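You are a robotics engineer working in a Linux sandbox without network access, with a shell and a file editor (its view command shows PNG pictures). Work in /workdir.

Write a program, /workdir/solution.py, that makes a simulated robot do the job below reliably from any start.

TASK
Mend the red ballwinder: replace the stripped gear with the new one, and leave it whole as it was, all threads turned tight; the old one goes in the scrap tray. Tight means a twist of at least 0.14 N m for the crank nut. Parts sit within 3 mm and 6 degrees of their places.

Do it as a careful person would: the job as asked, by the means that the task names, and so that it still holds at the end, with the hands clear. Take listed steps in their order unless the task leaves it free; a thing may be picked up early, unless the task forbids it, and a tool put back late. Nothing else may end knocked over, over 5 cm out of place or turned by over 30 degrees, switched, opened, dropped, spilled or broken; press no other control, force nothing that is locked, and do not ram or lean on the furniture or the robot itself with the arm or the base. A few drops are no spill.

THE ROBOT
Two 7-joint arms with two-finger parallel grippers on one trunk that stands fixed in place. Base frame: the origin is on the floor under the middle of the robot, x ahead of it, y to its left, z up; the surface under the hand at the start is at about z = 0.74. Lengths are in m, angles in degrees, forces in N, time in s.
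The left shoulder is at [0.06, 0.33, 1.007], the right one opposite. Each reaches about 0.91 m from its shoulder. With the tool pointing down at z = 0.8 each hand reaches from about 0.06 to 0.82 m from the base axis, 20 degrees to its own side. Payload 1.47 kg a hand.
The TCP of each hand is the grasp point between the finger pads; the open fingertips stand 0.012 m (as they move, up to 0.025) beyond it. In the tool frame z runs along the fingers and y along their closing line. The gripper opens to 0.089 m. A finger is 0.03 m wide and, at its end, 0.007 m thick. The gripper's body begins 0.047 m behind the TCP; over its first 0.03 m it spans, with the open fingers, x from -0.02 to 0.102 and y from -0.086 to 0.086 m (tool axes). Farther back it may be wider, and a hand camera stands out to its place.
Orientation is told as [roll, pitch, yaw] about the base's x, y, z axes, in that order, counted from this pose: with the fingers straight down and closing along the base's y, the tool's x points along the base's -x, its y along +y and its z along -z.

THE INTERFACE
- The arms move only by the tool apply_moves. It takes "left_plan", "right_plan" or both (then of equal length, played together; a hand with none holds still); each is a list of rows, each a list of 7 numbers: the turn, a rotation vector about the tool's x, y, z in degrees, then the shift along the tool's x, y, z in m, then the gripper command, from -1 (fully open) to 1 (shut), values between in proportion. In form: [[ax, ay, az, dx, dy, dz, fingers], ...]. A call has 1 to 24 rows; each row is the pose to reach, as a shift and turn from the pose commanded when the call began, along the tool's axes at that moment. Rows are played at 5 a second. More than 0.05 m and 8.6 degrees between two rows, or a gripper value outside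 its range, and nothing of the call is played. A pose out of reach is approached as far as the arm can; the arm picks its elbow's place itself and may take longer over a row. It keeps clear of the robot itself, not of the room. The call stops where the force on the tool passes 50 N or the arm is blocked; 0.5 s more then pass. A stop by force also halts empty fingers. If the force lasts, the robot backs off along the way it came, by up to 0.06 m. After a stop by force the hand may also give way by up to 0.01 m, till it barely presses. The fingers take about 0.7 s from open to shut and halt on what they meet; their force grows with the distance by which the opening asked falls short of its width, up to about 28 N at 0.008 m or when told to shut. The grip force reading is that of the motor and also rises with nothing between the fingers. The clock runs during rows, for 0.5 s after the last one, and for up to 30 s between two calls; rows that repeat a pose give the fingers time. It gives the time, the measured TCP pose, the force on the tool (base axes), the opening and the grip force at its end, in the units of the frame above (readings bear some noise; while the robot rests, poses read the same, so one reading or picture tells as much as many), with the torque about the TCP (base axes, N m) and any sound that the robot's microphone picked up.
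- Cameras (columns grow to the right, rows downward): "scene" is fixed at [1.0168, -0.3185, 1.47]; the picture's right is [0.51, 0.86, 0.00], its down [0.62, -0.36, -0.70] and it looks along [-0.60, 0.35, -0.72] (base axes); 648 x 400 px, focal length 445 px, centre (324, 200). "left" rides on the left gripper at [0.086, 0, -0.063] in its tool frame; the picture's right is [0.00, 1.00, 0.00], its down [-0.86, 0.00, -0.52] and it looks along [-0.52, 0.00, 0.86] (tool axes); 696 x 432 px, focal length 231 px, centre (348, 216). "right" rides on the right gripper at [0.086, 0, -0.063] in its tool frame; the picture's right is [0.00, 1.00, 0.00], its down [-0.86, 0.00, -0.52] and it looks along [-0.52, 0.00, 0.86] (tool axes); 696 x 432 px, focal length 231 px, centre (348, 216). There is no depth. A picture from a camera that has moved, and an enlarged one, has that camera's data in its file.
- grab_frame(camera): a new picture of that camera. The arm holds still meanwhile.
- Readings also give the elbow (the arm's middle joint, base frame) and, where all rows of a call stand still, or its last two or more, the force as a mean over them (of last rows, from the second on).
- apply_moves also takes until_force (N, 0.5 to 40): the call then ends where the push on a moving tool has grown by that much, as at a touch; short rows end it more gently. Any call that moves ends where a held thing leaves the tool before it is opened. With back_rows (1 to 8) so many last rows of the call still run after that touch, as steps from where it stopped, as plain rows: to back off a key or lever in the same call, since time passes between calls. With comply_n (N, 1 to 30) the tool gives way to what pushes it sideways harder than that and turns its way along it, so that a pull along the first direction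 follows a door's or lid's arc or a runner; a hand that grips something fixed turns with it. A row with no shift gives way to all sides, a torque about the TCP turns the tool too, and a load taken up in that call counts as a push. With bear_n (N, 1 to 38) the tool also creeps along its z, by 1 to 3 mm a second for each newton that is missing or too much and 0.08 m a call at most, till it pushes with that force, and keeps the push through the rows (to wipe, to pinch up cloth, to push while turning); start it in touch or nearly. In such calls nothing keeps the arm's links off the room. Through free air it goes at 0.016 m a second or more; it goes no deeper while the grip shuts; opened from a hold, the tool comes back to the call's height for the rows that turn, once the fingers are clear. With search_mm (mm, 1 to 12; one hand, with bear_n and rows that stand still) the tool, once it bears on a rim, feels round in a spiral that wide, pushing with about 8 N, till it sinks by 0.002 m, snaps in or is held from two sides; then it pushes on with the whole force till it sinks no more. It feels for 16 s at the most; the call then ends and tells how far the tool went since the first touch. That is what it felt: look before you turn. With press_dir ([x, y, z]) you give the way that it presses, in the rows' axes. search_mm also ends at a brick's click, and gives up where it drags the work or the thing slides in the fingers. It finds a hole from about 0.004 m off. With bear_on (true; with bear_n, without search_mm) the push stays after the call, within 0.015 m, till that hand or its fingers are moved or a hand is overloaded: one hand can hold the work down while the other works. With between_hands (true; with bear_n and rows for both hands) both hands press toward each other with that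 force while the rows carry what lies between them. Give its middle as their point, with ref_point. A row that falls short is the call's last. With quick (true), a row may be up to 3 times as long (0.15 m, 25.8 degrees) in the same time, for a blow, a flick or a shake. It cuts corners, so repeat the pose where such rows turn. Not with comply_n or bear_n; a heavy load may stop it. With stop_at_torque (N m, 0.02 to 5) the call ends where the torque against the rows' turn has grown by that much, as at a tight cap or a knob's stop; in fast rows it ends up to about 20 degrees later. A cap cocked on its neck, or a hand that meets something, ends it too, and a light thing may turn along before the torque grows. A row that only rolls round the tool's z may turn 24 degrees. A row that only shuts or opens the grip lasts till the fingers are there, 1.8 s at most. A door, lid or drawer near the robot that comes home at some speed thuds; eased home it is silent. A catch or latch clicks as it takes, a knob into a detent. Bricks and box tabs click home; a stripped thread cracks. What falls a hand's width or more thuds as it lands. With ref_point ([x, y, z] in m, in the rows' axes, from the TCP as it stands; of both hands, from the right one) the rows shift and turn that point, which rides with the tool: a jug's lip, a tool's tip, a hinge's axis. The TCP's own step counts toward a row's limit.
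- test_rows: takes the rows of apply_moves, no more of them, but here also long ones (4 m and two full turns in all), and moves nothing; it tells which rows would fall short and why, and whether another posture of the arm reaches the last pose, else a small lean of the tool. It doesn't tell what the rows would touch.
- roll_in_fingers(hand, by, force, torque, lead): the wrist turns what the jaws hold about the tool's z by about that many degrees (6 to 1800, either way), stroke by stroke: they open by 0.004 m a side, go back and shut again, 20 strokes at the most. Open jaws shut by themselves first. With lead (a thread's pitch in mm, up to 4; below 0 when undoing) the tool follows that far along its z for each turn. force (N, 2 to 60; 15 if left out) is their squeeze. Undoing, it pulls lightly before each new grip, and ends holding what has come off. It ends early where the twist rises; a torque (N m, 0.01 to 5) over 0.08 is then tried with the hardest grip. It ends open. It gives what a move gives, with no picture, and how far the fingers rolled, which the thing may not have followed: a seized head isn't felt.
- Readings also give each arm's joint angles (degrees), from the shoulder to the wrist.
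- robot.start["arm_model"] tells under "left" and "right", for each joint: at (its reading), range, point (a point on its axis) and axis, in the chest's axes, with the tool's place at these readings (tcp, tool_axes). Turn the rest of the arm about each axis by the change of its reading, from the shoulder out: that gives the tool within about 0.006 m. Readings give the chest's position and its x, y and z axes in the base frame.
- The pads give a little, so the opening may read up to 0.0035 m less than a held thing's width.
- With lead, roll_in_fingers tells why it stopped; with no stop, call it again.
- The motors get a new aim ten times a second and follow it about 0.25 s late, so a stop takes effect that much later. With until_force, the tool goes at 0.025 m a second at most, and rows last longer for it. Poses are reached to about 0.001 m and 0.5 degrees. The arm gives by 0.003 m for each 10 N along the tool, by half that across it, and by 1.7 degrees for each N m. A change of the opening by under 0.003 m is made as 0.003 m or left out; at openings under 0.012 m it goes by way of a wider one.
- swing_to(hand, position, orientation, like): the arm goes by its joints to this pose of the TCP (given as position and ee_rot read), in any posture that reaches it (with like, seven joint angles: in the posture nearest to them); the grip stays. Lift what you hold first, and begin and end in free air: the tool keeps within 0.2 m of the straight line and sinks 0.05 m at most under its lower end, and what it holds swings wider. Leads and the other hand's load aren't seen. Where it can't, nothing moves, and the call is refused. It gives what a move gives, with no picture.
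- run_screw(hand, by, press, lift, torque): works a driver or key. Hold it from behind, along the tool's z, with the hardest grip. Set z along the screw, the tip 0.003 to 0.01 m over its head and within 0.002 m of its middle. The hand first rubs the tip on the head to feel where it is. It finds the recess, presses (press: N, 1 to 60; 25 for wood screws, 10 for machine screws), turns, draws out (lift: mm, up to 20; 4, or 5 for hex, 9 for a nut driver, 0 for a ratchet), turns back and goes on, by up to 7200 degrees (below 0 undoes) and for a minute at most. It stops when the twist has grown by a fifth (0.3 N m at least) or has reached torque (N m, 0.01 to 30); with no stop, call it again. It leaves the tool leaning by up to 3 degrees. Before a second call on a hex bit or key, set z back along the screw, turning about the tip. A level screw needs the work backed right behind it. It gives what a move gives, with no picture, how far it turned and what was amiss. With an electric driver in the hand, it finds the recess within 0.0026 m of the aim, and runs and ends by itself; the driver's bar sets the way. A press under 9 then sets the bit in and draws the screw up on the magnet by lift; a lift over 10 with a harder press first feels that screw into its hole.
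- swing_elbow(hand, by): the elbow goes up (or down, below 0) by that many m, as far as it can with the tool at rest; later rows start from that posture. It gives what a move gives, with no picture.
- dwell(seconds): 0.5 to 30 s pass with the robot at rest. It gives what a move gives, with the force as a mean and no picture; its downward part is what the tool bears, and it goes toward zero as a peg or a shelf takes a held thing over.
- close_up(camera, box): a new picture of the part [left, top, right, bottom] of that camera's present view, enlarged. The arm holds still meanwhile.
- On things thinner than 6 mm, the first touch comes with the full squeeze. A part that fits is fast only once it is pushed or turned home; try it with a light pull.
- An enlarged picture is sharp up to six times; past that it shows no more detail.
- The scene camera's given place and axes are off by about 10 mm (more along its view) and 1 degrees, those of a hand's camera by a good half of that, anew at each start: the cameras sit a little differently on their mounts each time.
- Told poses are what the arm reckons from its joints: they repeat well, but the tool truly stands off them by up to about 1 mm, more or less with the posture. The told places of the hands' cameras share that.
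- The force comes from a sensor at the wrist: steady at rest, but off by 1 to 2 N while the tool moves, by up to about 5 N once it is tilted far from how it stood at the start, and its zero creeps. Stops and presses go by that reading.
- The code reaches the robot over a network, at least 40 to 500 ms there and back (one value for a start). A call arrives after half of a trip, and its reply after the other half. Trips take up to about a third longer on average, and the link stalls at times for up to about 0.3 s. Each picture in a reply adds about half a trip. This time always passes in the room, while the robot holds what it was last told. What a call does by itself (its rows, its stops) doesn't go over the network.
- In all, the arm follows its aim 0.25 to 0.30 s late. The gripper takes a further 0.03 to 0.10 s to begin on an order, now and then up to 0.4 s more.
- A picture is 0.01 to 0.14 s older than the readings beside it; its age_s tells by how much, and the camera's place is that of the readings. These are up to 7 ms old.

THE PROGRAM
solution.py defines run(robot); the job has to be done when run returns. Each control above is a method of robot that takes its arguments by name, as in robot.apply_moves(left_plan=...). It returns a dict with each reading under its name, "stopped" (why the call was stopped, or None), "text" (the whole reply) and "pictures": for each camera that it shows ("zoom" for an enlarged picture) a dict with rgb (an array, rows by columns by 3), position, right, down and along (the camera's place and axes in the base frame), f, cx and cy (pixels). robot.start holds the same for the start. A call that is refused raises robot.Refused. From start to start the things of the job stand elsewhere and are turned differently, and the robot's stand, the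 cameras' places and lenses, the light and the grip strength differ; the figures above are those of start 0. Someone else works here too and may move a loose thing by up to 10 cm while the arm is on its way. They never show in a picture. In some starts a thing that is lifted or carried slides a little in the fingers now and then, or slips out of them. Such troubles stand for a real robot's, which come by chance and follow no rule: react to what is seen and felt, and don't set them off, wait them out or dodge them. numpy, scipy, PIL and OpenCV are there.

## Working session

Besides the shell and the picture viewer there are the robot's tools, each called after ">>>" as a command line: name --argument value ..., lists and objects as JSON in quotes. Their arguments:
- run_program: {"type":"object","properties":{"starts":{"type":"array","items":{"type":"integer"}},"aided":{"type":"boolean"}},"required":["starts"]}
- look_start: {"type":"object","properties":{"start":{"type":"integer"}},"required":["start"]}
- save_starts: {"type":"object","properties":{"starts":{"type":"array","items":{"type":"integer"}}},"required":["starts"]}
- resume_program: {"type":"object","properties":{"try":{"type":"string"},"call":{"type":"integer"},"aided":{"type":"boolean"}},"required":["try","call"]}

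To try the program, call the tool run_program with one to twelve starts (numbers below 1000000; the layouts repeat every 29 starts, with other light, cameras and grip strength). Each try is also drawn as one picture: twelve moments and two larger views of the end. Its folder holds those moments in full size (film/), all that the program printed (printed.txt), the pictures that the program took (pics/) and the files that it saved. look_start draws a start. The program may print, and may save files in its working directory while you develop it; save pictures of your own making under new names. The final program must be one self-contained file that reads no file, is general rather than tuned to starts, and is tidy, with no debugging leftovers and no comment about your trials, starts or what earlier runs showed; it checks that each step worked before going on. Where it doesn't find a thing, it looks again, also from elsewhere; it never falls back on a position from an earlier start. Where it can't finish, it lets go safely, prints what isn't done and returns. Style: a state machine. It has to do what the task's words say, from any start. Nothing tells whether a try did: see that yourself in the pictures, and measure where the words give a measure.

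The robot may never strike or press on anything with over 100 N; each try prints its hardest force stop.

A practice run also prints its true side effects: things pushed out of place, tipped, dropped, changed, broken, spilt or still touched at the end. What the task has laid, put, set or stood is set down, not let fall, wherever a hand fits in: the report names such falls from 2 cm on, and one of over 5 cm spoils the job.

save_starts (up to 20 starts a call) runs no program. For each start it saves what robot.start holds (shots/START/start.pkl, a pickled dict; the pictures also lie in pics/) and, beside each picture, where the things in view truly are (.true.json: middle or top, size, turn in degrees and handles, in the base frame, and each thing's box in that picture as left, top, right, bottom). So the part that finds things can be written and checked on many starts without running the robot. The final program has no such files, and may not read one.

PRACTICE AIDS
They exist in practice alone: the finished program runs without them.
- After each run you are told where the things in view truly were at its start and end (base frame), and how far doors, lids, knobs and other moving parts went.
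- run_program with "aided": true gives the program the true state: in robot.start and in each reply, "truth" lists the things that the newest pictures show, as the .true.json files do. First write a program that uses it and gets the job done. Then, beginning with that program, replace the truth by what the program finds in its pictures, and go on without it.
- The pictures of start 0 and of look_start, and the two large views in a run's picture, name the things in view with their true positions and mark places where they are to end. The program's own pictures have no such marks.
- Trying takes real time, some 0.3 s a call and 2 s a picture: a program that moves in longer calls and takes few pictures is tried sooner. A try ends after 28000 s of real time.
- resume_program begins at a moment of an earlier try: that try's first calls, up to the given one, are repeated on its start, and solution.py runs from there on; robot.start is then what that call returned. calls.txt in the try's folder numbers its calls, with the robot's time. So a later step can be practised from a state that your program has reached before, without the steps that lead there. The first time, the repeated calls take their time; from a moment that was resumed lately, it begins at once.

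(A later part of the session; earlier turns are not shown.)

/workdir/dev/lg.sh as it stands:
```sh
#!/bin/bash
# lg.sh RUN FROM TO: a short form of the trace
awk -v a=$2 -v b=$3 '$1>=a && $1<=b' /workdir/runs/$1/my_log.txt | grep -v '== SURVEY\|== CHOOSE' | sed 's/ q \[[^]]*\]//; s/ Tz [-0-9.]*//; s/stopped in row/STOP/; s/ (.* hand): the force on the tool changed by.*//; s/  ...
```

```bash
cd /workdir && dev/lg.sh 015_start14 205 540 230 | grep 'roll_\| nut \[\|grip' | head -16; dev/lg.sh 015_start14 540 556 | tail -4;  grep -B3 -m1 'fell short' runs/015_start18/my_log.txt | sed 's/   */ /g' | cut -c1-260; grep -m2 '50 N\|passed' runs/015_start18/my_log.txt | sed 's/   */ /g' | cut -c1-300
```

```text
 207.8 nut [-0.2 -0.4 -0.4] yaw 0.0 lean (-0.9 0.6) True
 207.8 grip right [0.0 0.0 -30.0] yaw 105.0 lean (0.0 0.0) -> table
 218.5 nut [-0.2 -0.7 -0.7] yaw -0.0 lean (-0.7 0.4) True
 229.4 roll_ r 0 {'by': -40, 'force': 22, 'lead': -1.25, 'torque': 0.5} [617.8 57.5 832.4] yaw 18.3 lean (-0.1 -0.3) w 38.4 F [0.3, 0.2, 0.2] fingers rolled: -40.0 | strokes: 1
 229.4 nut [0.3 -0.6 -0.4] yaw 0.0 lean (-0.5 -0.6) True
 302.8 roll_ r 0 {'by': -800, 'force': 22, 'lead': -1.25, 'torque': 0.5} [617.6 56.4 835.2] yaw -81.7 lean (0.0 -1.0) w 38.4 F [0.4, 0.1, -0.1] fingers rolled: -800.0 | strokes: 6
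 302.8 nut [-0.7 -0.6 1.8] yaw -0.0 lean (-0.8 0.5) True
 368.6 roll_ r 0 {'by': -800, 'force': 22, 'lead': -1.25, 'torque': 0.5} [617.3 57.2 837.4] yaw -1.6 lean (1.0 -0.7) w 38.4 F [0.0, 0.2, -0.2] fingers rolled: -800.0 | strokes: 6
 368.6 nut [0.1 -0.8 5.1] yaw -0.0 lean (-0.9 -0.0) True
 432.1 roll_ r 0 {'by': -800, 'force': 22, 'lead': -1.25, 'torque': 0.5} [617.8 57.2 839.5] yaw 28.1 lean (0.3 0.6) w 38.4 F [0.3, 0.2, -0.4] fingers rolled: -750.0 | strokes: 5
 432.1 nut [0.4 -0.9 6.8] yaw -0.0 lean (-0.5 -0.5) True
 484.8 roll_ r 0 {'by': -500, 'force': 22, 'lead': -1.25, 'torque': 0.5} [617.6 57.6 841.1] yaw -12.5 lean (0.3 1.2) w 38.1 F [0.4, 0.3, 0.1] fingers rolled: -500.0 | strokes: 4
 484.8 nut [0.0 -0.8 6.8] yaw 0.0 lean (-0.8 -0.1) True
 539.3 roll_ r 0 {'by': -500, 'force': 22, 'lead': -1.25, 'torque': 0.5} [618.4 57.2 841.3] yaw -52.9 lean (0.1 1.0) w 38.9 F [0.5, 0.4, -0.6] fingers rolled: -500.0 | strokes: 4
 539.3 grip right [-0.5 -0.0 -29.6] yaw 90.0 lean (0.0 6.0) -> table
 555.3 apply r 1 [615.1 57.7 842.9] yaw -6.5 lean (-0.1 -4.7) w 59.6 F [0.8, 0.5, -0.5] 
 555.3 !! crank the right hand was stopped: the hand fell short
 555.3 == PICK guard ['old gear', 'guard', 'nut']
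 555.3 grip left [-10.0 0.0 -24.0] yaw 0.0 lean (0.0 0.0) -> table
 495.8 !! INJECTED DROP guard [486.6 18.1 777.3] yaw 94.2 lean (0.1 0.1)
 496.9 apply r 1 [488.0 28.4 805.9] yaw 94.2 lean (0.7 -0.1) w 8.0 F [1.0, -1.5, 4.6] Tz -0.010 q [28, 28, 12, 107, -7, 44, 130] stops so far: 1, the hardest at 50 N | stopped in row 1 (right hand): the force on the tool passed its limit at 50 N (the readings 
 498.5 apply r 5 [438.8 50.2 794.7] yaw 105.3 lean (-0.0 -0.3) w 8.0 F [-2.0, -4.9, 21.2] Tz 0.010 q [31, 26, 14, 112, -10, 41, 126] stops so far: 1, the hardest at 50 N
 498.5 !! guard the right hand was stopped: the hand fell short
 496.9 apply r 1 [488.0 28.4 805.9] yaw 94.2 lean (0.7 -0.1) w 8.0 F [1.0, -1.5, 4.6] Tz -0.010 q [28, 28, 12, 107, -7, 44, 130] stops so far: 1, the hardest at 50 N | stopped in row 1 (right hand): the force on the tool passed its limit at 50 N (the readings are from after the stop); the commanded
 498.5 apply r 5 [438.8 50.2 794.7] yaw 105.3 lean (-0.0 -0.3) w 8.0 F [-2.0, -4.9, 21.2] Tz 0.010 q [31, 26, 14, 112, -10, 41, 126] stops so far: 1, the hardest at 50 N
```

```bash
cd /workdir && ls && wc -l src/*.py dev/*.py && cat build.sh && cat src/a_geo.py
```

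```text
__pycache__
build.sh
dev
m.py
mont.py
pics
runs
shots
solution.py
src
start0
tab.py
   301 src/a_geo.py
   176 src/b_vis.py
   186 src/c_arm.py
   171 src/d_bench.py
   255 src/e_job.py
   401 src/f_run.py
    54 dev/bundle.py
    36 dev/dims.py
    26 dev/e1.py
    37 dev/e2.py
    16 dev/e3.py
    73 dev/e4.py
    60 dev/e5.py
    31 dev/e6.py
    19 dev/e7.py
    32 dev/e8.py
    31 dev/e9.py
     7 dev/ed.py
    62 dev/fit0.py
    15 dev/fits.py
    22 dev/inject.py
    25 dev/k.py
    76 dev/lib0.py
    84 dev/lib1.py
     8 dev/mkstate.py
    19 dev/resume.py
    15 dev/t1.py
    16 dev/t10.py
    19 dev/t11.py
    22 dev/t12.py
    33 dev/t13.py
    28 dev/t14.py
    14 dev/t15.py
    10 dev/t16.py
    11 dev/t17.py
    14 dev/t18.py
    33 dev/t19.py
    17 dev/t2.py
    16 dev/t3.py
    32 dev/t4.py
    44 dev/t5.py
    18 dev/t6.py
    17 dev/t7.py
    19 dev/t8.py
    13 dev/t9.py
    71 dev/trace.py
    28 dev/tv.py
   106 dev/vis0.py
  2819 total
#!/bin/bash
# build.sh [dev file ...]: joins the sources into solution.py
cd /workdir; cat src/*.py "$@" > solution.py; python3 -m py_compile solution.py && wc -l solution.py
"""Replace the stripped gear of the red ballwinder.

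The parts are found by fitting edge models to the hand cameras' pictures. A state
machine takes the winder apart, scraps the old gear and builds it up again.
Lengths are in m and angles in degrees; only the models are drawn in mm.
"""
import enum
import functools
import itertools
from dataclasses import dataclass

import cv2
import numpy as np
from scipy.optimize import least_squares
from scipy.spatial.transform import Rotation

MM = 0.001
TABLE = 0.74
UP = np.array([0.0, 0.0, 1.0])
TOOL_DOWN = np.diag([-1.0, 1.0, -1.0])


class Setback(Exception):
    """A step didn't work; the job takes stock and tries again."""


# ---------------------------------------------------------------- geometry

def turn(x=0.0, y=0.0, z=0.0):
    return Rotation.from_rotvec([x, y, z], degrees=True).as_matrix()


def turn_vector(R):
    return Rotation.from_matrix(R).as_rotvec(degrees=True)


def wrap(angle, period=360.0):
    return (angle + period / 2) % period - period / 2


def heading(angle):
    return np.array([np.cos(np.radians(angle)), np.sin(np.radians(angle)), 0.0])


def bearing(v):
    return np.degrees(np.arctan2(v[1], v[0]))


def yaw_and_lean(R):
    """Splits R into a turn about the vertical and a lean after it (a turn vector)."""
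    axis = np.cross(UP, R[:, 2])
    sine = np.linalg.norm(axis)
    angle = np.degrees(np.arctan2(sine, R[2, 2]))
    lean = axis / sine * angle if sine > 1e-9 else np.array([angle, 0.0, 0.0])
    return bearing((turn(*-lean) @ R)[:, 0]), lean


class Pose:
    """A place and its axes; `pose @ other` carries a pose or points along."""

    def __init__(self, p=(0, 0, 0), R=np.eye(3)):
        self.p, self.R = np.array(p, float), np.array(R, float)

    @staticmethod
    def step(d):
        """The pose for three shifts in mm and three turns."""
        return Pose(np.asarray(d[:3]) * MM, turn(*d[3:]))

    def __matmul__(self, other):
        if isinstance(other, Pose):
            return Pose(self.p + self.R @ other.p, self.R @ other.R)
        return np.asarray(other, float) @ self.R.T + self.p

    def shifted(self, v):
        return Pose(self.p + v, self.R)

    @property
    def inverse(self):
        return Pose(-self.R.T @ self.p, self.R.T)

    @property
    def yaw(self):
        return yaw_and_lean(self.R)[0]

    @property
    def tilt(self):
        return np.degrees(np.arccos(np.clip(self.R[2, 2], -1, 1)))

    def gap(self, other):
        return np.linalg.norm(self.p - other.p), np.linalg.norm(turn_vector(self.R.T @ other.R))


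# ---------------------------------------------------------------- models

def circle(radius, count, x=0.0, y=0.0, phase=0.0):
    a = np.radians(phase + np.arange(count) * 360 / count)
    return np.column_stack([x + radius * np.cos(a), y + radius * np.sin(a)])


def rectangle(x0, x1, y0, y1):
    return np.array([[x0, y0], [x1, y0], [x1, y1], [x0, y1]], float)


def teeth(count, x=0.0, phase=0.0):
    """The outline of a gear of module 2."""
    tooth = np.array([[count - 2.5, -2], [count + 2, -0.95], [count + 2, 0.95], [count - 2.5, 2]])
    turns = [turn(z=phase + 360 * k / count)[:2, :2] for k in range(count)]
    return np.vstack([tooth @ R.T for R in turns]) + [x, 0]


def at_height(outline, z):
    return np.column_stack([outline, np.full(len(outline), z)]) * MM


class Shape:
    """The edges that show in a picture, and the convex solids that hide things or are in the way."""

    def __init__(self):
        self.points, self.tangents, self.surface = np.zeros((3, 0, 3))
        self.round_sides, self.solids = [], []

    def line(self, a, b, count):
        along = (np.arange(count)[:, None] + 0.5) / count
        self.points = np.vstack([self.points, a + (b - a) * along])
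        self.tangents = np.vstack([self.tangents, np.tile((b - a) / np.linalg.norm(b - a), (count, 1))])

    def loop(self, outline, z, spacing):
        corners = at_height(outline, z)
        for a, b in zip(corners, np.roll(corners, -1, 0)):
            self.line(a, b, max(1, round(np.linalg.norm(b - a) / MM / spacing)))

    def ring(self, radius, z, count, x=0.0, y=0.0):
        self.points = np.vstack([self.points, at_height(circle(radius, count, x, y), z)])
        self.tangents = np.vstack([self.tangents, at_height(circle(1 / MM, count, phase=90), 0)])

    def solid(self, low_outline, z0, z1, high_outline=None):
        low = at_height(low_outline, z0)
        high = at_height(low_outline if high_outline is None else high_outline, z1)
        normals = np.cross(np.roll(low, -1, 0) - low, high - low)
        normals /= np.linalg.norm(normals, axis=1)[:, None]
        offsets = np.r_[(normals * low).sum(1), high[0, 2], -low[0, 2]]
        self.solids.append((np.vstack([low, high]), np.vstack([normals, UP, -UP]), offsets))
        rings = [low + (high - low) * f for f in np.linspace(0, 1, 2 + int((z1 - z0) / 15))]
        rings += [cap.mean(0) + (cap - cap.mean(0)) * f for cap in (low, high) for f in (0.4, 0.7, 0.85)]
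        dots = [np.linspace(a, b, 1 + int(np.linalg.norm(b - a) / 0.005), endpoint=False)
                for ring in rings for a, b in zip(ring, np.roll(ring, -1, 0))]
        self.surface = np.vstack([self.surface, *dots])

    def cone(self, r0, z0, r1, z1, count=0, x=0.0, y=0.0):
        """A round solid; `count` points mark each side of its silhouette."""
        self.solid(circle(r0, 16, x, y), z0, z1, circle(r1, 16, x, y))
        if count:
            self.round_sides.append((np.array([x, y, 0]) * MM, r0 * MM, z0 * MM, r1 * MM, z1 * MM, count))

    def edges(self, eye):
        """Edge points and their directions, with the silhouettes as seen from `eye`."""
        points, tangents = [self.points], [self.tangents]
        for centre, r0, z0, r1, z1, count in self.round_sides:
            away = eye - centre
            cosine = (r0 + (r1 - r0) * (eye[2] - z0) / (z1 - z0)) / np.hypot(*away[:2])
            for side in (1, -1) if abs(cosine) < 1 else ():
                out = heading(bearing(away) + side * np.degrees(np.arccos(cosine)))
                a, b = centre + r0 * out + z0 * UP, centre + r1 * out + z1 * UP
                points.append(a + (b - a) * (np.arange(count)[:, None] + 0.5) / count)
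                tangents.append(np.tile((b - a) / np.linalg.norm(b - a), (count, 1)))
        return np.vstack(points), np.vstack(tangents)

    def hides(self, points, eye):
        hidden = np.zeros(len(points), bool)
        for _, normals, offsets in self.solids:
            rate = (eye - points) @ normals.T
            rate[np.abs(rate) < 1e-12] = 1e-12
            t = (offsets - 0.12 * MM - points @ normals.T) / rate
            hidden |= np.where(rate > 0, t, 1).min(1) > np.where(rate < 0, t, 0).max(1)
        return hidden


PINS = (-37, 56.5)
SPINDLE_TOP = 73.6 * MM


def winder_shape():
    """The winder without its loose parts: origin under the spindle, x toward the spool."""
    s = Shape()
    s.solid(rectangle(-55, 145, -45, 45), 0, 20)
    s.cone(11, 20, 11, 23)
    s.ring(11, 23, 40)
    s.cone(4, 23, 4, 72.2, 20)
    s.cone(4, 72.2, 3, 73.6)
    s.ring(3, 73.6, 20)
    for x in PINS:
        s.cone(6, 20, 6, 36, x=x)
        s.ring(6, 36, 24, x)
        s.cone(3, 36, 3, 44, 3, x)
        s.cone(3, 44, 1.8, 47, x=x)
        s.ring(1.8, 47, 10, x)
    s.cone(29.5, 23, 29.5, 33, x=PINS[1])
    s.loop(teeth(32, PINS[1], 180 / 32), 33, 5)
    s.cone(30, 49, 30, 52, x=101)
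    s.ring(30, 52, 48, 101)
    s.cone(16, 52, 16, 111, 12, 101)
    s.cone(18, 111, 14, 116, x=101)
    s.cone(2, 20, 8, 105, x=137, y=37)
    return s


def gear_shape():
    s = Shape()
    s.cone(21.5, 0, 21.5, 10)
    s.loop(teeth(24), 10, 2.5)
    s.cone(12, 10, 12, 23, 6)
    s.ring(12, 10, 36)
    s.ring(12, 23, 36)
    boss = circle(9.85, 6, phase=30)
    s.solid(boss, 23, 32)
    s.loop(boss, 23, 2)
    s.loop(boss, 32, 1.2)
    for a, b in zip(at_height(boss, 23), at_height(boss, 32)):
        s.line(a, b, 4)
    s.ring(4.35, 32, 36)
    s.surface = np.vstack([s.surface, at_height(circle(26, 32), 0), at_height(circle(26, 32), 10)])
    return s


def guard_shape():
    s = Shape()
    plate = rectangle(-46, 65.5, -27, 27)
    s.solid(plate, 0, 8)
    s.loop(plate, 0, 3)
    s.loop(plate, 8, 3)
    s.ring(13, 8, 40)
    for x in PINS:
        s.ring(3.6, 8, 12, x)
    return s


def crank_shape():
    s = Shape()
    s.cone(16, 0, 16, 15, 8)
    s.cone(16, 15, 15, 16)
    s.ring(16, 0, 40)
    s.ring(15, 16, 48)
    s.ring(4.5, 16, 24)
    arm = rectangle(-7.6, 7.6, -52.7, -12)
    s.solid(arm, 8.8, 15.4)
    s.loop(arm, 8.8, 3)
    s.loop(arm, 15.4, 3)
    s.cone(6.4, 15.4, 8.5, 43, 10, y=-45)
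    s.cone(8.5, 43, 5, 49, 3, y=-45)
    s.ring(5, 49, 16, y=-45)
    return s


def nut_shape():
    s = Shape()
    s.cone(9, 0, 9, 5)
    s.cone(13, 5, 13, 14, 6)
    s.cone(13, 14, 12.2, 15)
    s.ring(13, 5, 32)
    s.ring(12.2, 15, 48)
    s.ring(4.7, 15, 28)
    return s


def tray_shape():
    s = Shape()
    corners = [circle(8, 12, *(57.35 * heading(a + 45))[:2], phase=a)[:4] for a in range(0, 360, 90)]
    s.loop(np.vstack(corners), 18.9, 3)
    s.solid(rectangle(-42, 42, -42, 42), 0, 4)
    for x0, x1, y0, y1 in ((-50, -46, -46, 46), (46, 50, -46, 46), (-46, 46, -50, -46), (-46, 46, 46, 50)):
        s.solid(rectangle(x0, x1, y0, y1), 12, 20)
    return s


def board_shape():
    s = Shape()
    s.solid(rectangle(-55, 55, -55, 55), 0, 8)
    s.loop(rectangle(-49, 49, -49, 49), 8, 3)
    s.cone(3.5, 8, 3.5, 23, 12)
    s.ring(3, 23, 16)
    return s


def fingertip(opening):
    """How far the fingertips stand beyond the TCP; they move on an arc."""
    return np.sqrt(0.0485 ** 2 - ((opening - 0.023) / 2) ** 2) - 0.0232


@functools.lru_cache(maxsize=64)
def hand_shape(opening, with_body):
    """The gripper in the hand's frame: z runs up the arm, x away from the camera."""
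    s = Shape()
    tip, half = -fingertip(opening) / MM, opening / 2 / MM
    for side in (1, -1):
        for x, y0, y1, z0, z1 in ((15, 0, 7, tip, tip + 42), (9, 7, 14, tip + 15, tip + 42),
                                  (17, 0, 42, tip + 41, 48)):
            s.solid(rectangle(-x, x, *sorted([side * (half + y0), side * (half + y1)])), z0, z1)
    if with_body:
        s.solid(rectangle(-102, 20, -half - 42, half + 42), 47, 77)
        s.solid(circle(55, 12), 77, 250)
    return s
```

```bash
cd /workdir && cat src/b_vis.py
```

```text
# ---------------------------------------------------------------- vision

# How freely a fit may shift (mm) and turn a thing, by axis.
ON_TABLE = (20, 20, 0.01, 0.01, 0.01, 10)
UPRIGHT = (20, 20, 20, 0.01, 0.01, 10)
LOOSE = (20, 20, 20, 15, 15, 15)


def told_camera(picture):
    u, _, vt = np.linalg.svd(np.array([picture["right"], picture["down"], picture["along"]]).T)
    return Pose(picture["position"], u @ vt)


def edge_maps(image):
    """For twelve directions, how clearly an edge runs that way at each pixel."""
    image = cv2.GaussianBlur(image, (0, 0), 0.8)
    scale = 0.25 / (image.mean(2, keepdims=True) + 40)
    gx, gy = (cv2.Sobel(image, cv2.CV_32F, dx, 1 - dx) * scale for dx in (1, 0))
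    xx, xy, yy = (gx * gx).sum(2), (gx * gy).sum(2), (gy * gy).sum(2)
    strength, total = np.tanh(np.sqrt(xx + yy) / 0.2), xx + yy + 1e-9
    maps = []
    for c, s, _ in (heading(a).tolist() for a in range(0, 180, 15)):
        share = (xx * s * s - 2 * xy * s * c + yy * c * c) / total
        maps.append(strength * share * share * share)
    return maps


class View:
    """A picture and its camera. A group is a list of (shape, pose) that moves as one."""

    def __init__(self, picture, mount, fingers):
        self.image = cv2.GaussianBlur(np.asarray(picture["rgb"], np.float32), (0, 0), 0.8)
        self.focal, self.centre = picture["f"], np.array([picture["cx"], picture["cy"]])
        self.told = told_camera(picture)
        self.camera = self.told @ mount
        self.fingers = fingers

    def project(self, points):
        seen = (points - self.camera.p) @ self.camera.R
        return self.centre + self.focal * seen[..., :2] / np.maximum(seen[..., 2:], 1e-4)

    def inside(self, pixels):
        return ((pixels > 4) & (pixels < np.array(self.image.shape[1::-1]) - 4)).all(-1)

    def sample(self, pixels, image=None):
        pixels = (pixels - 0.5).astype(np.float32)
        return cv2.remap(self.image if image is None else image, pixels[..., 0], pixels[..., 1],
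                         cv2.INTER_LINEAR, borderMode=cv2.BORDER_REPLICATE)

    def hidden(self, points, things):
        hidden = np.zeros(len(points), bool)
        for shape, pose in [*things, self.fingers]:
            hidden |= shape.hides(pose.inverse @ points, pose.inverse @ self.camera.p)
        return hidden

    def edges(self, group, pose, others=()):
        """The group's edge points in view: in its own frame, as pixels, and their normals there."""
        points, tangents = [], []
        for shape, place in group:
            p, t = shape.edges((pose @ place).inverse @ self.camera.p)
            points.append(place @ p)
            tangents.append(t @ place.R.T)
        points, tangents = np.vstack(points), np.vstack(tangents)
        pixels = self.project(pose @ points)
        along = self.project(pose @ (points + tangents * 1e-4)) - pixels
        length = np.linalg.norm(along, axis=1)
        seen = self.inside(pixels) & (length > 1e-6)
        seen[seen] = ~self.hidden(pose @ points[seen], [(s, pose @ p) for s, p in group] + list(others))
        return points[seen], pixels[seen], along[seen, ::-1] * [1, -1] / length[seen, None]

    def nearest_edges(self, pixels, normals, reach):
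        """How far along each normal the likeliest edge lies, and how clear it is."""
        steps = np.arange(-reach - 2.0, reach + 3)
        lines = pixels[:, None] + steps[:, None] * normals[:, None]
        across = normals[:, None, ::-1] * [-1, 1]
        colours = sum(self.sample(lines + k * across) for k in (-1.5, 0, 1.5)) / 3
        slope = np.linalg.norm(colours[:, 2:] - colours[:, :-2], axis=2)
        contrast = slope / (colours[:, 1:-1].mean(2) + 40)
        peaks = (slope[:, 1:-1] >= slope[:, 2:]) & (slope[:, 1:-1] > slope[:, :-2])
        merit = peaks * np.tanh(contrast[:, 1:-1] / 0.25) * np.exp(-0.5 * (steps[2:-2] / (0.6 * reach)) ** 2)
        i, j = np.arange(len(pixels)), merit.argmax(1) + 1
        a, b, c = slope[i, j - 1], slope[i, j], slope[i, j + 1]
        offsets = steps[j + 1] + np.clip(0.5 * (a - c) / np.minimum(a - 2 * b + c, -1e-6), -0.5, 0.5)
        return offsets, np.clip((contrast[i, j] - 0.03) / 0.08, 0, 1) * (merit.max(1) > 0)

    def fit(self, group, pose, spread, others=(), slack=2.5):
        """Draws a group onto the picture's edges from `slack` mm off; gives (match, pose)."""
        per_mm = self.focal * MM / np.linalg.norm(pose.p - self.camera.p)
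        spread, change = np.array(spread, float), np.zeros(6)

        def placed(d):
            return Pose(pose.p + d[:3] * MM, turn(*d[3:]) @ pose.R)

        for reach in np.geomspace(max(3, slack * per_mm), 2.6, 3 if slack < 1 else 6).round().astype(int):
            points, pixels, normals = self.edges(group, placed(change), others)
            if len(points) < 30:
                return 0.0, pose
            offsets, weights = self.nearest_edges(pixels, normals, reach)
            slopes = np.column_stack([((self.project(placed(change + d) @ points) - pixels) * normals).sum(1)
                                      for d in np.eye(6) * 0.01]) / 0.01
            step = np.zeros(6)
            for scale in (0.6, 0.4, 0.25, 0.2):
                weighted = slopes.T * weights / (1 + ((slopes @ step - offsets) / (scale * reach)) ** 2) ** 2
                step = np.linalg.solve(weighted @ slopes + np.diag(spread ** -2),
                                       weighted @ offsets - change / spread ** 2)
            change = change + step
        match = (weights * np.exp(-((slopes @ step - offsets) / 1.5) ** 2)).sum() / (len(points) + 10)
        return match, placed(change)

    def best_fit(self, group, guesses, spread, others=(), slack=2.5):
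        return max((self.fit(group, guess, spread, others, slack) for guess in guesses), key=lambda f: f[0])

    def from_above(self, x, y, z):
        """The picture as a map of the level plane at z."""
        pixels = self.project(np.stack([x, y, np.full_like(x, z)], -1))
        row, column = np.array(x.shape) // 2
        stride = np.linalg.norm(pixels[row, column + 1] - pixels[row, column])
        image = cv2.GaussianBlur(self.image, (0, 0), min(0.4 * stride, 8)) if stride > 2 else None
        return self.sample(pixels, image), self.inside(pixels)

    def search(self, group, centre, half, turns, cell, keep):
        """Slides a group's level edges over a square round `centre`; gives the best poses."""
        points = np.vstack([place @ shape.points for shape, place in group])
        tangents = np.vstack([shape.tangents @ place.R.T for shape, place in group])
        n, rim = int(half / cell), int(np.linalg.norm(points, axis=1).max() / cell) + 2
        ticks = np.arange(-n - rim, n + rim + 1) * cell
        x, y = np.meshgrid(ticks + centre[0], ticks + centre[1])
        levels, best, which = {}, np.zeros((2 * n + 1,) * 2, np.float32), np.zeros((2 * n + 1,) * 2, int)
        for k, R in enumerate(turns):
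            eye = Pose(centre, R).inverse @ self.camera.p
            usable = np.abs(tangents @ R[2]) < 0.5
            for shape, place in group:
                usable[usable] = ~shape.hides(place.inverse @ points[usable], place.inverse @ eye)
            chosen = np.flatnonzero(usable)
            chosen = chosen[np.linspace(0, len(chosen) - 1, min(120, len(chosen))).astype(int)]
            cells = np.rint(points[chosen] @ R.T / [cell, cell, 2 * cell]).astype(int) + [rim, rim, 0]
            directions = np.rint(bearing((tangents[chosen] @ R.T).T) / 15).astype(int) % 12
            score = np.zeros_like(best)
            for (column, row, level), direction in zip(cells, directions):
                if level not in levels:
                    image, seen = self.from_above(x, y, centre[2] + level * 2 * cell)
                    levels[level] = [m * seen for m in edge_maps(image)]
                score += levels[level][direction][row:row + 2 * n + 1, column:column + 2 * n + 1]
            score /= len(chosen)
            which[score > best] = k
            best = np.maximum(best, score)
        found = []
        for _ in range(keep):
            row, column = np.unravel_index(best.argmax(), best.shape)
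            found.append(Pose(centre + np.array([column - n, row - n, 0]) * cell, turns[which[row, column]]))
            cv2.circle(best, (int(column), int(row)), int(max(3, half / 12 / cell)), 0, -1)
        return found

    def colours(self, points):
        """Hues in degrees, saturations and brightnesses at these points."""
        return cv2.cvtColor(self.sample(self.project(points)[None]) / 255, cv2.COLOR_RGB2HSV)[0].T


def solve_mount(sightings, guess):
    """The camera's mounting error and the pose on the table of the thing that all sightings show."""
    def unpack(d):
        return Pose.step(d[:6]), Pose([*guess.p[:2] + d[6:8] * MM, TABLE], turn(z=guess.yaw + d[8]))

    def misses(d):
        mount, pose = unpack(d)
        for view, points, pixels in sightings:
            view.camera = view.told @ mount
            yield (view.project(pose @ points) - pixels) * np.linalg.norm(pose.p - view.camera.p) / view.focal

    def cost(d):
        return np.concatenate([d[:3] / 8, d[3:6] / 0.5, *(m.ravel() / np.sqrt(len(m)) / (0.08 * MM) for m in misses(d))])

    best = least_squares(cost, np.zeros(9)).x
    return *unpack(best), max(np.linalg.norm(m, axis=1).mean() for m in misses(best))
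```

```bash
cd /workdir && cat src/c_arm.py
```

```text
# ---------------------------------------------------------------- arms

FULL_OPENING = 0.0888
UPPER_ARM, FOREARM, WRIST_OFFSET, WRIST_TO_TCP = 0.2977, 0.3512, 0.076, 0.2468
UPPER_ARM_BEND, FOREARM_BEND = 10.16, 12.77
LIFTED = TABLE + 0.12
PICTURE = np.array([696, 432])


class Link:
    """The robot and its newest readings."""

    def __init__(self, robot):
        self.robot, self.readings = robot, robot.start

    def call(self, control, **arguments):
        try:
            reply = getattr(self.robot, control)(**arguments)
        except self.robot.Refused as refusal:
            raise Setback(f"{control} was refused: {refusal}") from None
        if "left_position" in reply:
            self.readings = reply
        return reply


class Arm:
    """One arm. Its poses are those of the hand: level when the fingers point straight down."""

    def __init__(self, link, side):
        self.link, self.side, self.sign = link, side, 1 if side == "left" else -1
        start = link.readings
        chest = Pose(start["chest position"], np.array(start["chest axes"]).T)
        self.shoulder = chest @ [0.06, 0.33 * self.sign, 0]
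        self.aim = self.pose
        self.fingers = -1.0
        picture = start["pictures"][side]
        self.focal, self.told_mount = picture["f"], self.pose.inverse @ told_camera(picture)
        self.mount, self.calibrated = Pose(), False

    def reading(self, name):
        return self.link.readings[f"{self.side}_{name}"]

    @property
    def pose(self):
        return Pose(self.reading("position"), Rotation.from_euler("xyz", self.reading("ee_rot"), True).as_matrix())

    @property
    def opening(self):
        return float(self.reading("gripper_width"))

    def spare_reach(self, hand):
        x, y, z = (hand @ [0, 0, WRIST_TO_TCP] - self.shoulder) @ hand.R
        return UPPER_ARM + FOREARM - np.hypot(np.hypot(x, y) - WRIST_OFFSET, z)

    def wrist_angle(self, hand):
        """How far the hand is rolled, 0 to 360; the wrist can't pass the ends."""
        return (hand.yaw - self.outward(hand @ [0, 0, WRIST_TO_TCP])) % 360

    def strain(self, hand):
        """How awkward a pose is for this arm; endless if it can't take it, or lift a part from there."""
        spare = self.spare_reach(hand.shifted(max(0.0, LIFTED - hand.p[2]) * UP))
        rolled = abs(self.wrist_angle(hand) - 180)
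        if spare < 0.003 or rolled > 168:
            return np.inf
        return hand.tilt / 20 + max(0, 0.03 - spare) * 60 + (max(0, rolled - 125) / 30) ** 2

    def outward(self, point):
        return bearing(point - self.shoulder)

    def drawn_in(self, hand, spare):
        """The pose, shifted toward the shoulder if it leaves less reach to spare than that."""
        while self.spare_reach(hand) < spare:
            hand = hand.shifted(-0.002 * heading(self.outward(hand.p)))
        return hand

    def viewpoint(self, point, distance, wrist_angle):
        """A pose that points at `point`, leaning outward only as far as the reach asks."""
        outward = self.outward(point)
        for lean in range(0, 50, 3):
            R = turn(*(lean * heading(outward - 90))) @ turn(z=outward + wrist_angle)
            hand = Pose(point + distance * R[:, 2], R)
            if self.spare_reach(hand) > 0.015:
                return hand
        raise Setback(f"too far for the {self.side} hand to look at")

    def between(self, start, goal, step, turn_step=8.0):
        """Poses from start (left out) to goal, rolling the way that the wrist allows."""
        (yaw0, lean0), (yaw1, lean1) = yaw_and_lean(start.R), yaw_and_lean(goal.R)
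        roll = wrap(yaw1 - yaw0)
        if abs(roll) > 30:
            joint = 180 + self.sign * self.reading("joint angles")[6]
            begin = joint + wrap(self.wrist_angle(start) - joint) if start is self.aim else self.wrist_angle(start)
            allowed = self.wrist_angle(goal) - begin + self.outward(goal.p) - self.outward(start.p)
            roll = allowed + wrap(roll - allowed)
        count = np.ceil(max(np.linalg.norm(goal.p - start.p) / step,
                            np.hypot(roll, np.linalg.norm(lean1 - lean0)) / turn_step, 1))
        return [Pose(start.p + (goal.p - start.p) * f, turn(*(lean0 + (lean1 - lean0) * f)) @ turn(z=yaw0 + roll * f))
                for f in np.arange(1, count + 1) / count]

    def play(self, poses, **options):
        """Runs through poses; gives the reason if the robot stopped on the way."""
        for first in range(0, len(poses), 24):
            part = poses[first:first + 24]
            moves = [self.aim.inverse @ pose for pose in part]
            rows = [[*(TOOL_DOWN @ turn_vector(m.R)).tolist(), *(TOOL_DOWN @ m.p).tolist(), self.fingers]
                    for m in moves]
            stopped = self.link.call("apply_moves", **{f"{self.side}_plan": rows}, **options)["stopped"]
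            shift, angle = self.pose.gap(part[-1])
            if not stopped and (shift > 0.008 or angle > 4):
                stopped = "the hand fell short"
            self.aim = self.pose if stopped else part[-1]
            if stopped:
                return stopped
        return None

    def move(self, *goals, step=0.025):
        poses = [self.aim]
        for goal in goals:
            poses += self.between(poses[-1], goal, step)
        stopped = self.play(poses[1:])
        if stopped:
            raise Setback(f"the {self.side} hand was stopped: {stopped}")

    def feel(self, goal, force, step):
        """Goes toward goal; True if it touched something first."""
        return self.play(self.between(self.aim, goal, step), until_force=force) is not None

    def feel_round(self):
        """Bears down lightly and feels round in a spiral until the held part sinks."""
        self.play([self.aim] * 3, bear_n=5, search_mm=2, press_dir=(TOOL_DOWN @ self.aim.R.T @ -UP).tolist())
        self.aim = self.pose

    def settle(self, goal, point=(0, 0, -0.025)):
        """Takes out what the joints' friction leaves of the way to goal, judged at a point of the hand."""
        for attempt in range(8):
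            now = self.pose
            miss, angle = goal @ point - now @ point, now.gap(goal)[1]
            if np.hypot(*miss[:2]) < (0.3 + 0.04 * attempt) * MM and abs(miss[2]) < 0.8 * MM and angle < 1:
                break
            R = turn(*(0.5 * turn_vector(goal.R @ now.R.T))) @ self.aim.R if angle > 0.7 else self.aim.R
            self.play([Pose(self.aim @ point + 0.8 * miss - R @ point, R)])

    def set_opening(self, opening):
        self.fingers = float(np.clip(1 - 2 * opening / FULL_OPENING, -1, 1))
        self.play([self.aim])

    def swing(self, position, yaw):
        """Goes to a level pose by the joints, with the elbow straight above the arm's line."""
        hand = Pose(position, turn(z=yaw))
        wrist = hand @ [0, 0, WRIST_TO_TCP] - self.shoulder
        out = np.hypot(*wrist[:2]) - WRIST_OFFSET
        a, b, d = UPPER_ARM, FOREARM, min(np.hypot(out, wrist[2]), UPPER_ARM + FOREARM - 1e-4)
        shoulder = np.degrees(np.arctan2(out, wrist[2]) - np.arccos((a * a + d * d - b * b) / (2 * a * d)))
        elbow = np.degrees(np.arccos((d * d - a * a - b * b) / (2 * a * b)))
        shoulder, elbow = shoulder - UPPER_ARM_BEND, elbow + UPPER_ARM_BEND + FOREARM_BEND
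        joints = [-self.sign * self.outward(hand.p), shoulder, 0, elbow, 0, 180 - shoulder - elbow,
                  self.sign * (self.wrist_angle(hand) - 180)]
        stopped = self.link.call("swing_to", hand=self.side, position=hand.p.tolist(),
                                 orientation=[0, 0, float(wrap(yaw))], like=[float(q) for q in joints])["stopped"]
        self.aim = self.pose
        if stopped:
            raise Setback(f"the {self.side} arm was stopped: {stopped}")

    def roll(self, **arguments):
        """Turns the thing between the fingers, stroke by stroke."""
        reply = self.link.call("roll_in_fingers", hand=self.side, **arguments)
        self.aim = self.pose
        self.fingers = 1.0 if self.reading("grasp_force") > 5 else 1 - 2 * self.opening / FULL_OPENING
        return reply["stopped"] or ""

    def camera(self, hand):
        return hand @ self.told_mount @ self.mount

    def view(self, point=None, radius=None):
        """The whole picture, or a close-up of the ball of `radius` round `point`."""
        fingers = hand_shape(round(self.opening, 3), False), self.pose
        if point is None:
            return View(self.link.call("grab_frame", camera=self.side)["pictures"][self.side], self.mount, fingers)
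        seen = self.camera(self.pose).inverse @ point
        depth = max(seen[2], 0.02)
        half = PICTURE / PICTURE[1] * np.clip(self.focal * radius * np.linalg.norm(seen) / depth ** 2, 36, 216)
        middle = np.clip(PICTURE / 2 + self.focal * seen[:2] / depth, half, PICTURE - half)
        box = np.rint([*(middle - half), *(middle + half)]).astype(int).tolist()
        return View(self.link.call("close_up", camera=self.side, box=box)["pictures"]["zoom"], self.mount, fingers)
```

```bash
cd /workdir && cat src/d_bench.py
```

```text
# ---------------------------------------------------------------- the things on the bench

def rests(height, yaw_step, yaw_range, lean=0.0):
    """Ways to lie: the origin's height over the table, and the turns to try there."""
    return height, [turn(z=yaw) @ turn(x=lean) for yaw in np.arange(0, yaw_range, yaw_step)]


def leaning_rests(height, lean, yaws):
    return height, [turn(*(lean * heading(way))) @ turn(z=yaw) for way in range(0, 360, 30) for yaw in yaws]


@dataclass(frozen=True)
class Kind:
    shape: Shape
    middle: tuple           # of a ball that holds it
    radius: float
    rests: tuple
    spread: tuple = LOOSE
    lookalikes: tuple = ()  # yaws at which most of its edges fit as well
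    seat: float = 0.0       # height on the winder
    seat_yaws: tuple = (0,)
    width: float = 0.0      # between the fingers
    tips: tuple = ()        # where the middle of the fingertips goes
    grip_yaws: tuple = ()
    pitches: tuple = (0,)
    entry: float = SPINDLE_TOP  # height at which it begins to fit closely
    rest: Pose = Pose()     # how it lies on the table

    def grips(self):
        """Ways to hold it: (its pose in the hand's frame, how poor a grip that is)."""
        for (rank, yaw), pitch in itertools.product(enumerate(self.grip_yaws), self.pitches):
            tips = Pose(self.tips + 0.015 * abs(np.sin(np.radians(pitch))) * UP, turn(z=yaw) @ turn(y=pitch))
            second_best = rank if len(self.grip_yaws) == 2 else 0
            yield (tips @ Pose(fingertip(self.width) * UP)).inverse, (pitch / 8) ** 2 + second_best


ANY_YAW = tuple(range(0, 360, 15))
GEAR = Kind(gear_shape(), (0, 0, 0.014), 0.03, (rests(0.005, 5, 15), leaning_rests(0.008, 18, (0, 5, 10))),
            lookalikes=(15, 30, 45), seat=0.023, seat_yaws=tuple(range(0, 360, 60)),
            width=0.024, tips=(0, 0, 0.0125), grip_yaws=ANY_YAW, pitches=(0, -6, 6, -12, 12, -18, 18))
KINDS = {
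    "winder": Kind(winder_shape(), (0.012, 0, 0.045), 0.06, (rests(0, 4, 360),), UPRIGHT),
    "tray": Kind(tray_shape(), (0, 0, 0.015), 0.065, (rests(0, 5, 90),), ON_TABLE),
    "board": Kind(board_shape(), (0, 0, 0.01), 0.07, (rests(0, 5, 90),), ON_TABLE),
    "old gear": GEAR,
    "new gear": GEAR,
    "guard": Kind(guard_shape(), (0.01, 0, 0.006), 0.06, (rests(0, 4, 360),),
                  seat=0.036, width=0.054, tips=(0.01, 0, 0.0012), grip_yaws=(0, 180), entry=0.047),
    "crank": Kind(crank_shape(), (0, -0.016, 0.018), 0.042, (rests(0.0037, 6, 360, 13.5),),
                  seat=0.046, width=0.032, tips=(0, 0, 0.003), grip_yaws=(-90, 90), pitches=(0, -6, 6, -12, 12),
                  entry=0.066, rest=Pose(0.0037 * UP, turn(x=13.5))),
    "nut": Kind(nut_shape(), (0, 0, 0.009), 0.018, (rests(0, 360, 360),), (20, 20, 20, 15, 15, 0.001),
                seat=0.0628, seat_yaws=ANY_YAW, width=0.026, tips=(0, 0, 0.0047), grip_yaws=ANY_YAW),
}
FINISHED_STACK = ["new gear", "guard", "crank", "nut"]
TRAY_FLOOR = 0.004
THREAD_LENGTH = 0.0075
GOOD_MATCH, SURE_MATCH = 0.5, 0.68


def has_its_colour(view, name, pose):
    """The winder is red, the new gear grey and the old one brown."""
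    if name == "winder":
        hue, saturation, _ = view.colours(pose @ at_height([(x, y) for x in range(-45, 60, 8) for y in (-38, 38)], 20))
        return np.mean((np.abs(wrap(hue)) < 20) & (saturation > 0.2)) > 0.2
    if KINDS[name] is GEAR:
        return (np.median(view.colours(pose @ at_height(circle(17, 16), 10))[1]) < 0.4) == (name == "new gear")
    return True


def shows_peg(view, board):
    """The board has a wooden peg in the middle of its blue mat; the tray is of one colour."""
    peg, mat = (np.median(view.sample(view.project(board @ at_height(circle(radius, 12), z))[None])[0], axis=0) + 5
                for radius, z in ((1.5, 21), (22, 8)))
    return peg[0] / peg[2] > 1.3 * mat[0] / mat[2]


class Relief:
    """A map of the highest point at each place, with things grown by a margin."""

    CELL, CORNER, SIZE = 0.002, np.array([0.0, -0.9]), np.array([600, 900])

    def __init__(self, things, margin):
        heights = np.full(self.SIZE[::-1], TABLE, np.float32)
        solids = [pose @ corners for shape, pose in things for corners, _, _ in shape.solids]
        for corners in sorted(solids, key=lambda c: c[:, 2].max()):
            cv2.fillConvexPoly(heights, cv2.convexHull(self.cells(corners)), float(corners[:, 2].max()))
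        for shape, pose in things:
            np.maximum.at(heights, tuple(self.cells(pose @ shape.points).T[::-1]), (pose @ shape.points)[:, 2])
        across = 2 * round(margin / self.CELL) + 1
        self.heights = cv2.dilate(heights, cv2.getStructuringElement(cv2.MORPH_ELLIPSE, (across, across)))

    @classmethod
    def cells(cls, points):
        return np.clip(np.rint((points[:, :2] - cls.CORNER) / cls.CELL), 0, cls.SIZE - 1).astype(np.int32)

    def headroom(self, points):
        columns, rows = self.cells(points).T
        return (points[:, 2] - self.heights[rows, columns]).min()


class Bench:
    """Where everything was last seen. The stack lists what is on the spindle, lowest first."""

    def __init__(self):
        self.pose = {"winder": Pose()}
        self.stack = ["old gear", "guard", "crank", "nut"]
        self.pose.update({name: self.seat(name) for name in self.stack})
        self.bare = np.zeros(Relief.SIZE[::-1], bool)

    def seat(self, name):
        return self.pose["winder"] @ Pose(KINDS[name].seat * UP)

    def off_seat(self, name):
        """A part's pose as seen from its seat."""
        return self.seat(name).inverse @ self.pose[name]

    def is_seated(self, name):
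        off = self.off_seat(name)
        height = THREAD_LENGTH + 0.002 if name == "nut" else 0.003 if name == "crank" else 0.0015
        yaw = min(abs(wrap(off.yaw - allowed)) for allowed in KINDS[name].seat_yaws)
        return (np.hypot(*off.p[:2]) < 0.0025 and off.p[2] < height and off.tilt < (9 if name == "crank" else 4)
                and (name == "nut" or yaw < 12))

    def is_scrapped(self):
        if "old gear" in self.stack or not {"old gear", "tray"} <= set(self.pose):
            return False
        x, y, z = self.pose["tray"].inverse @ (self.pose["old gear"] @ GEAR.middle)
        return max(abs(x), abs(y)) < 0.03 and z < 0.033

    def members(self, name):
        return [name, *self.stack] if name == "winder" else [name]

    def group(self, name):
        if name != "winder":
            return [(KINDS[name].shape, Pose())]
        return [(KINDS[n].shape, self.pose[name].inverse @ self.pose[n]) for n in self.members(name)]

    def things(self, without=()):
        return [(KINDS[name].shape, pose) for name, pose in self.pose.items() if name not in without]

    def note(self, name, pose):
        """Records where a thing is; the stack goes with the winder."""
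        if name == "winder":
            motion = pose @ self.pose[name].inverse
            self.pose.update({n: motion @ self.pose[n] for n in self.stack})
        self.pose[name] = pose

    def note_bare_table(self, view):
        """Marks the places that look like the plain table top in this picture."""
        x, y = (np.indices(Relief.SIZE[::-1])[::-1].T * Relief.CELL + Relief.CORNER).T
        image, seen = view.from_above(x, y, TABLE)
        image = cv2.GaussianBlur(image, (0, 0), 1.5) + 10
        tint = image / image.sum(2, keepdims=True)
        near = seen & (np.hypot(x - self.pose["winder"].p[0], y - self.pose["winder"].p[1]) < 0.3)
        if near.any():
            rough = np.abs(np.log(image / cv2.GaussianBlur(image, (0, 0), 5))).max(2) > 0.1
            self.bare |= seen & ~rough & (np.linalg.norm(tint - np.median(tint[near], 0), axis=2) < 0.06)

    def free_spots(self, name, near):
        """Places on the table with room for a part and the fingers, the best first."""
        room = KINDS[name].radius + 0.025
        taken = Relief(self.things(without=[name]), room).heights > TABLE + MM
        across = round(2 * room / Relief.CELL)
        clutter = 1 - cv2.blur(self.bare.astype(np.float32), (across, across))
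        spots = np.array([(x, y, TABLE) for x in np.arange(0.36, 0.76, 0.02) for y in np.arange(-0.4, 0.41, 0.02)])
        columns, rows = Relief.cells(spots).T
        cost = np.linalg.norm((spots - near)[:, :2], axis=1) + 2 * clutter[rows, columns]
        return [spots[i] for i in np.argsort(cost) if not taken[rows[i], columns[i]]]
```

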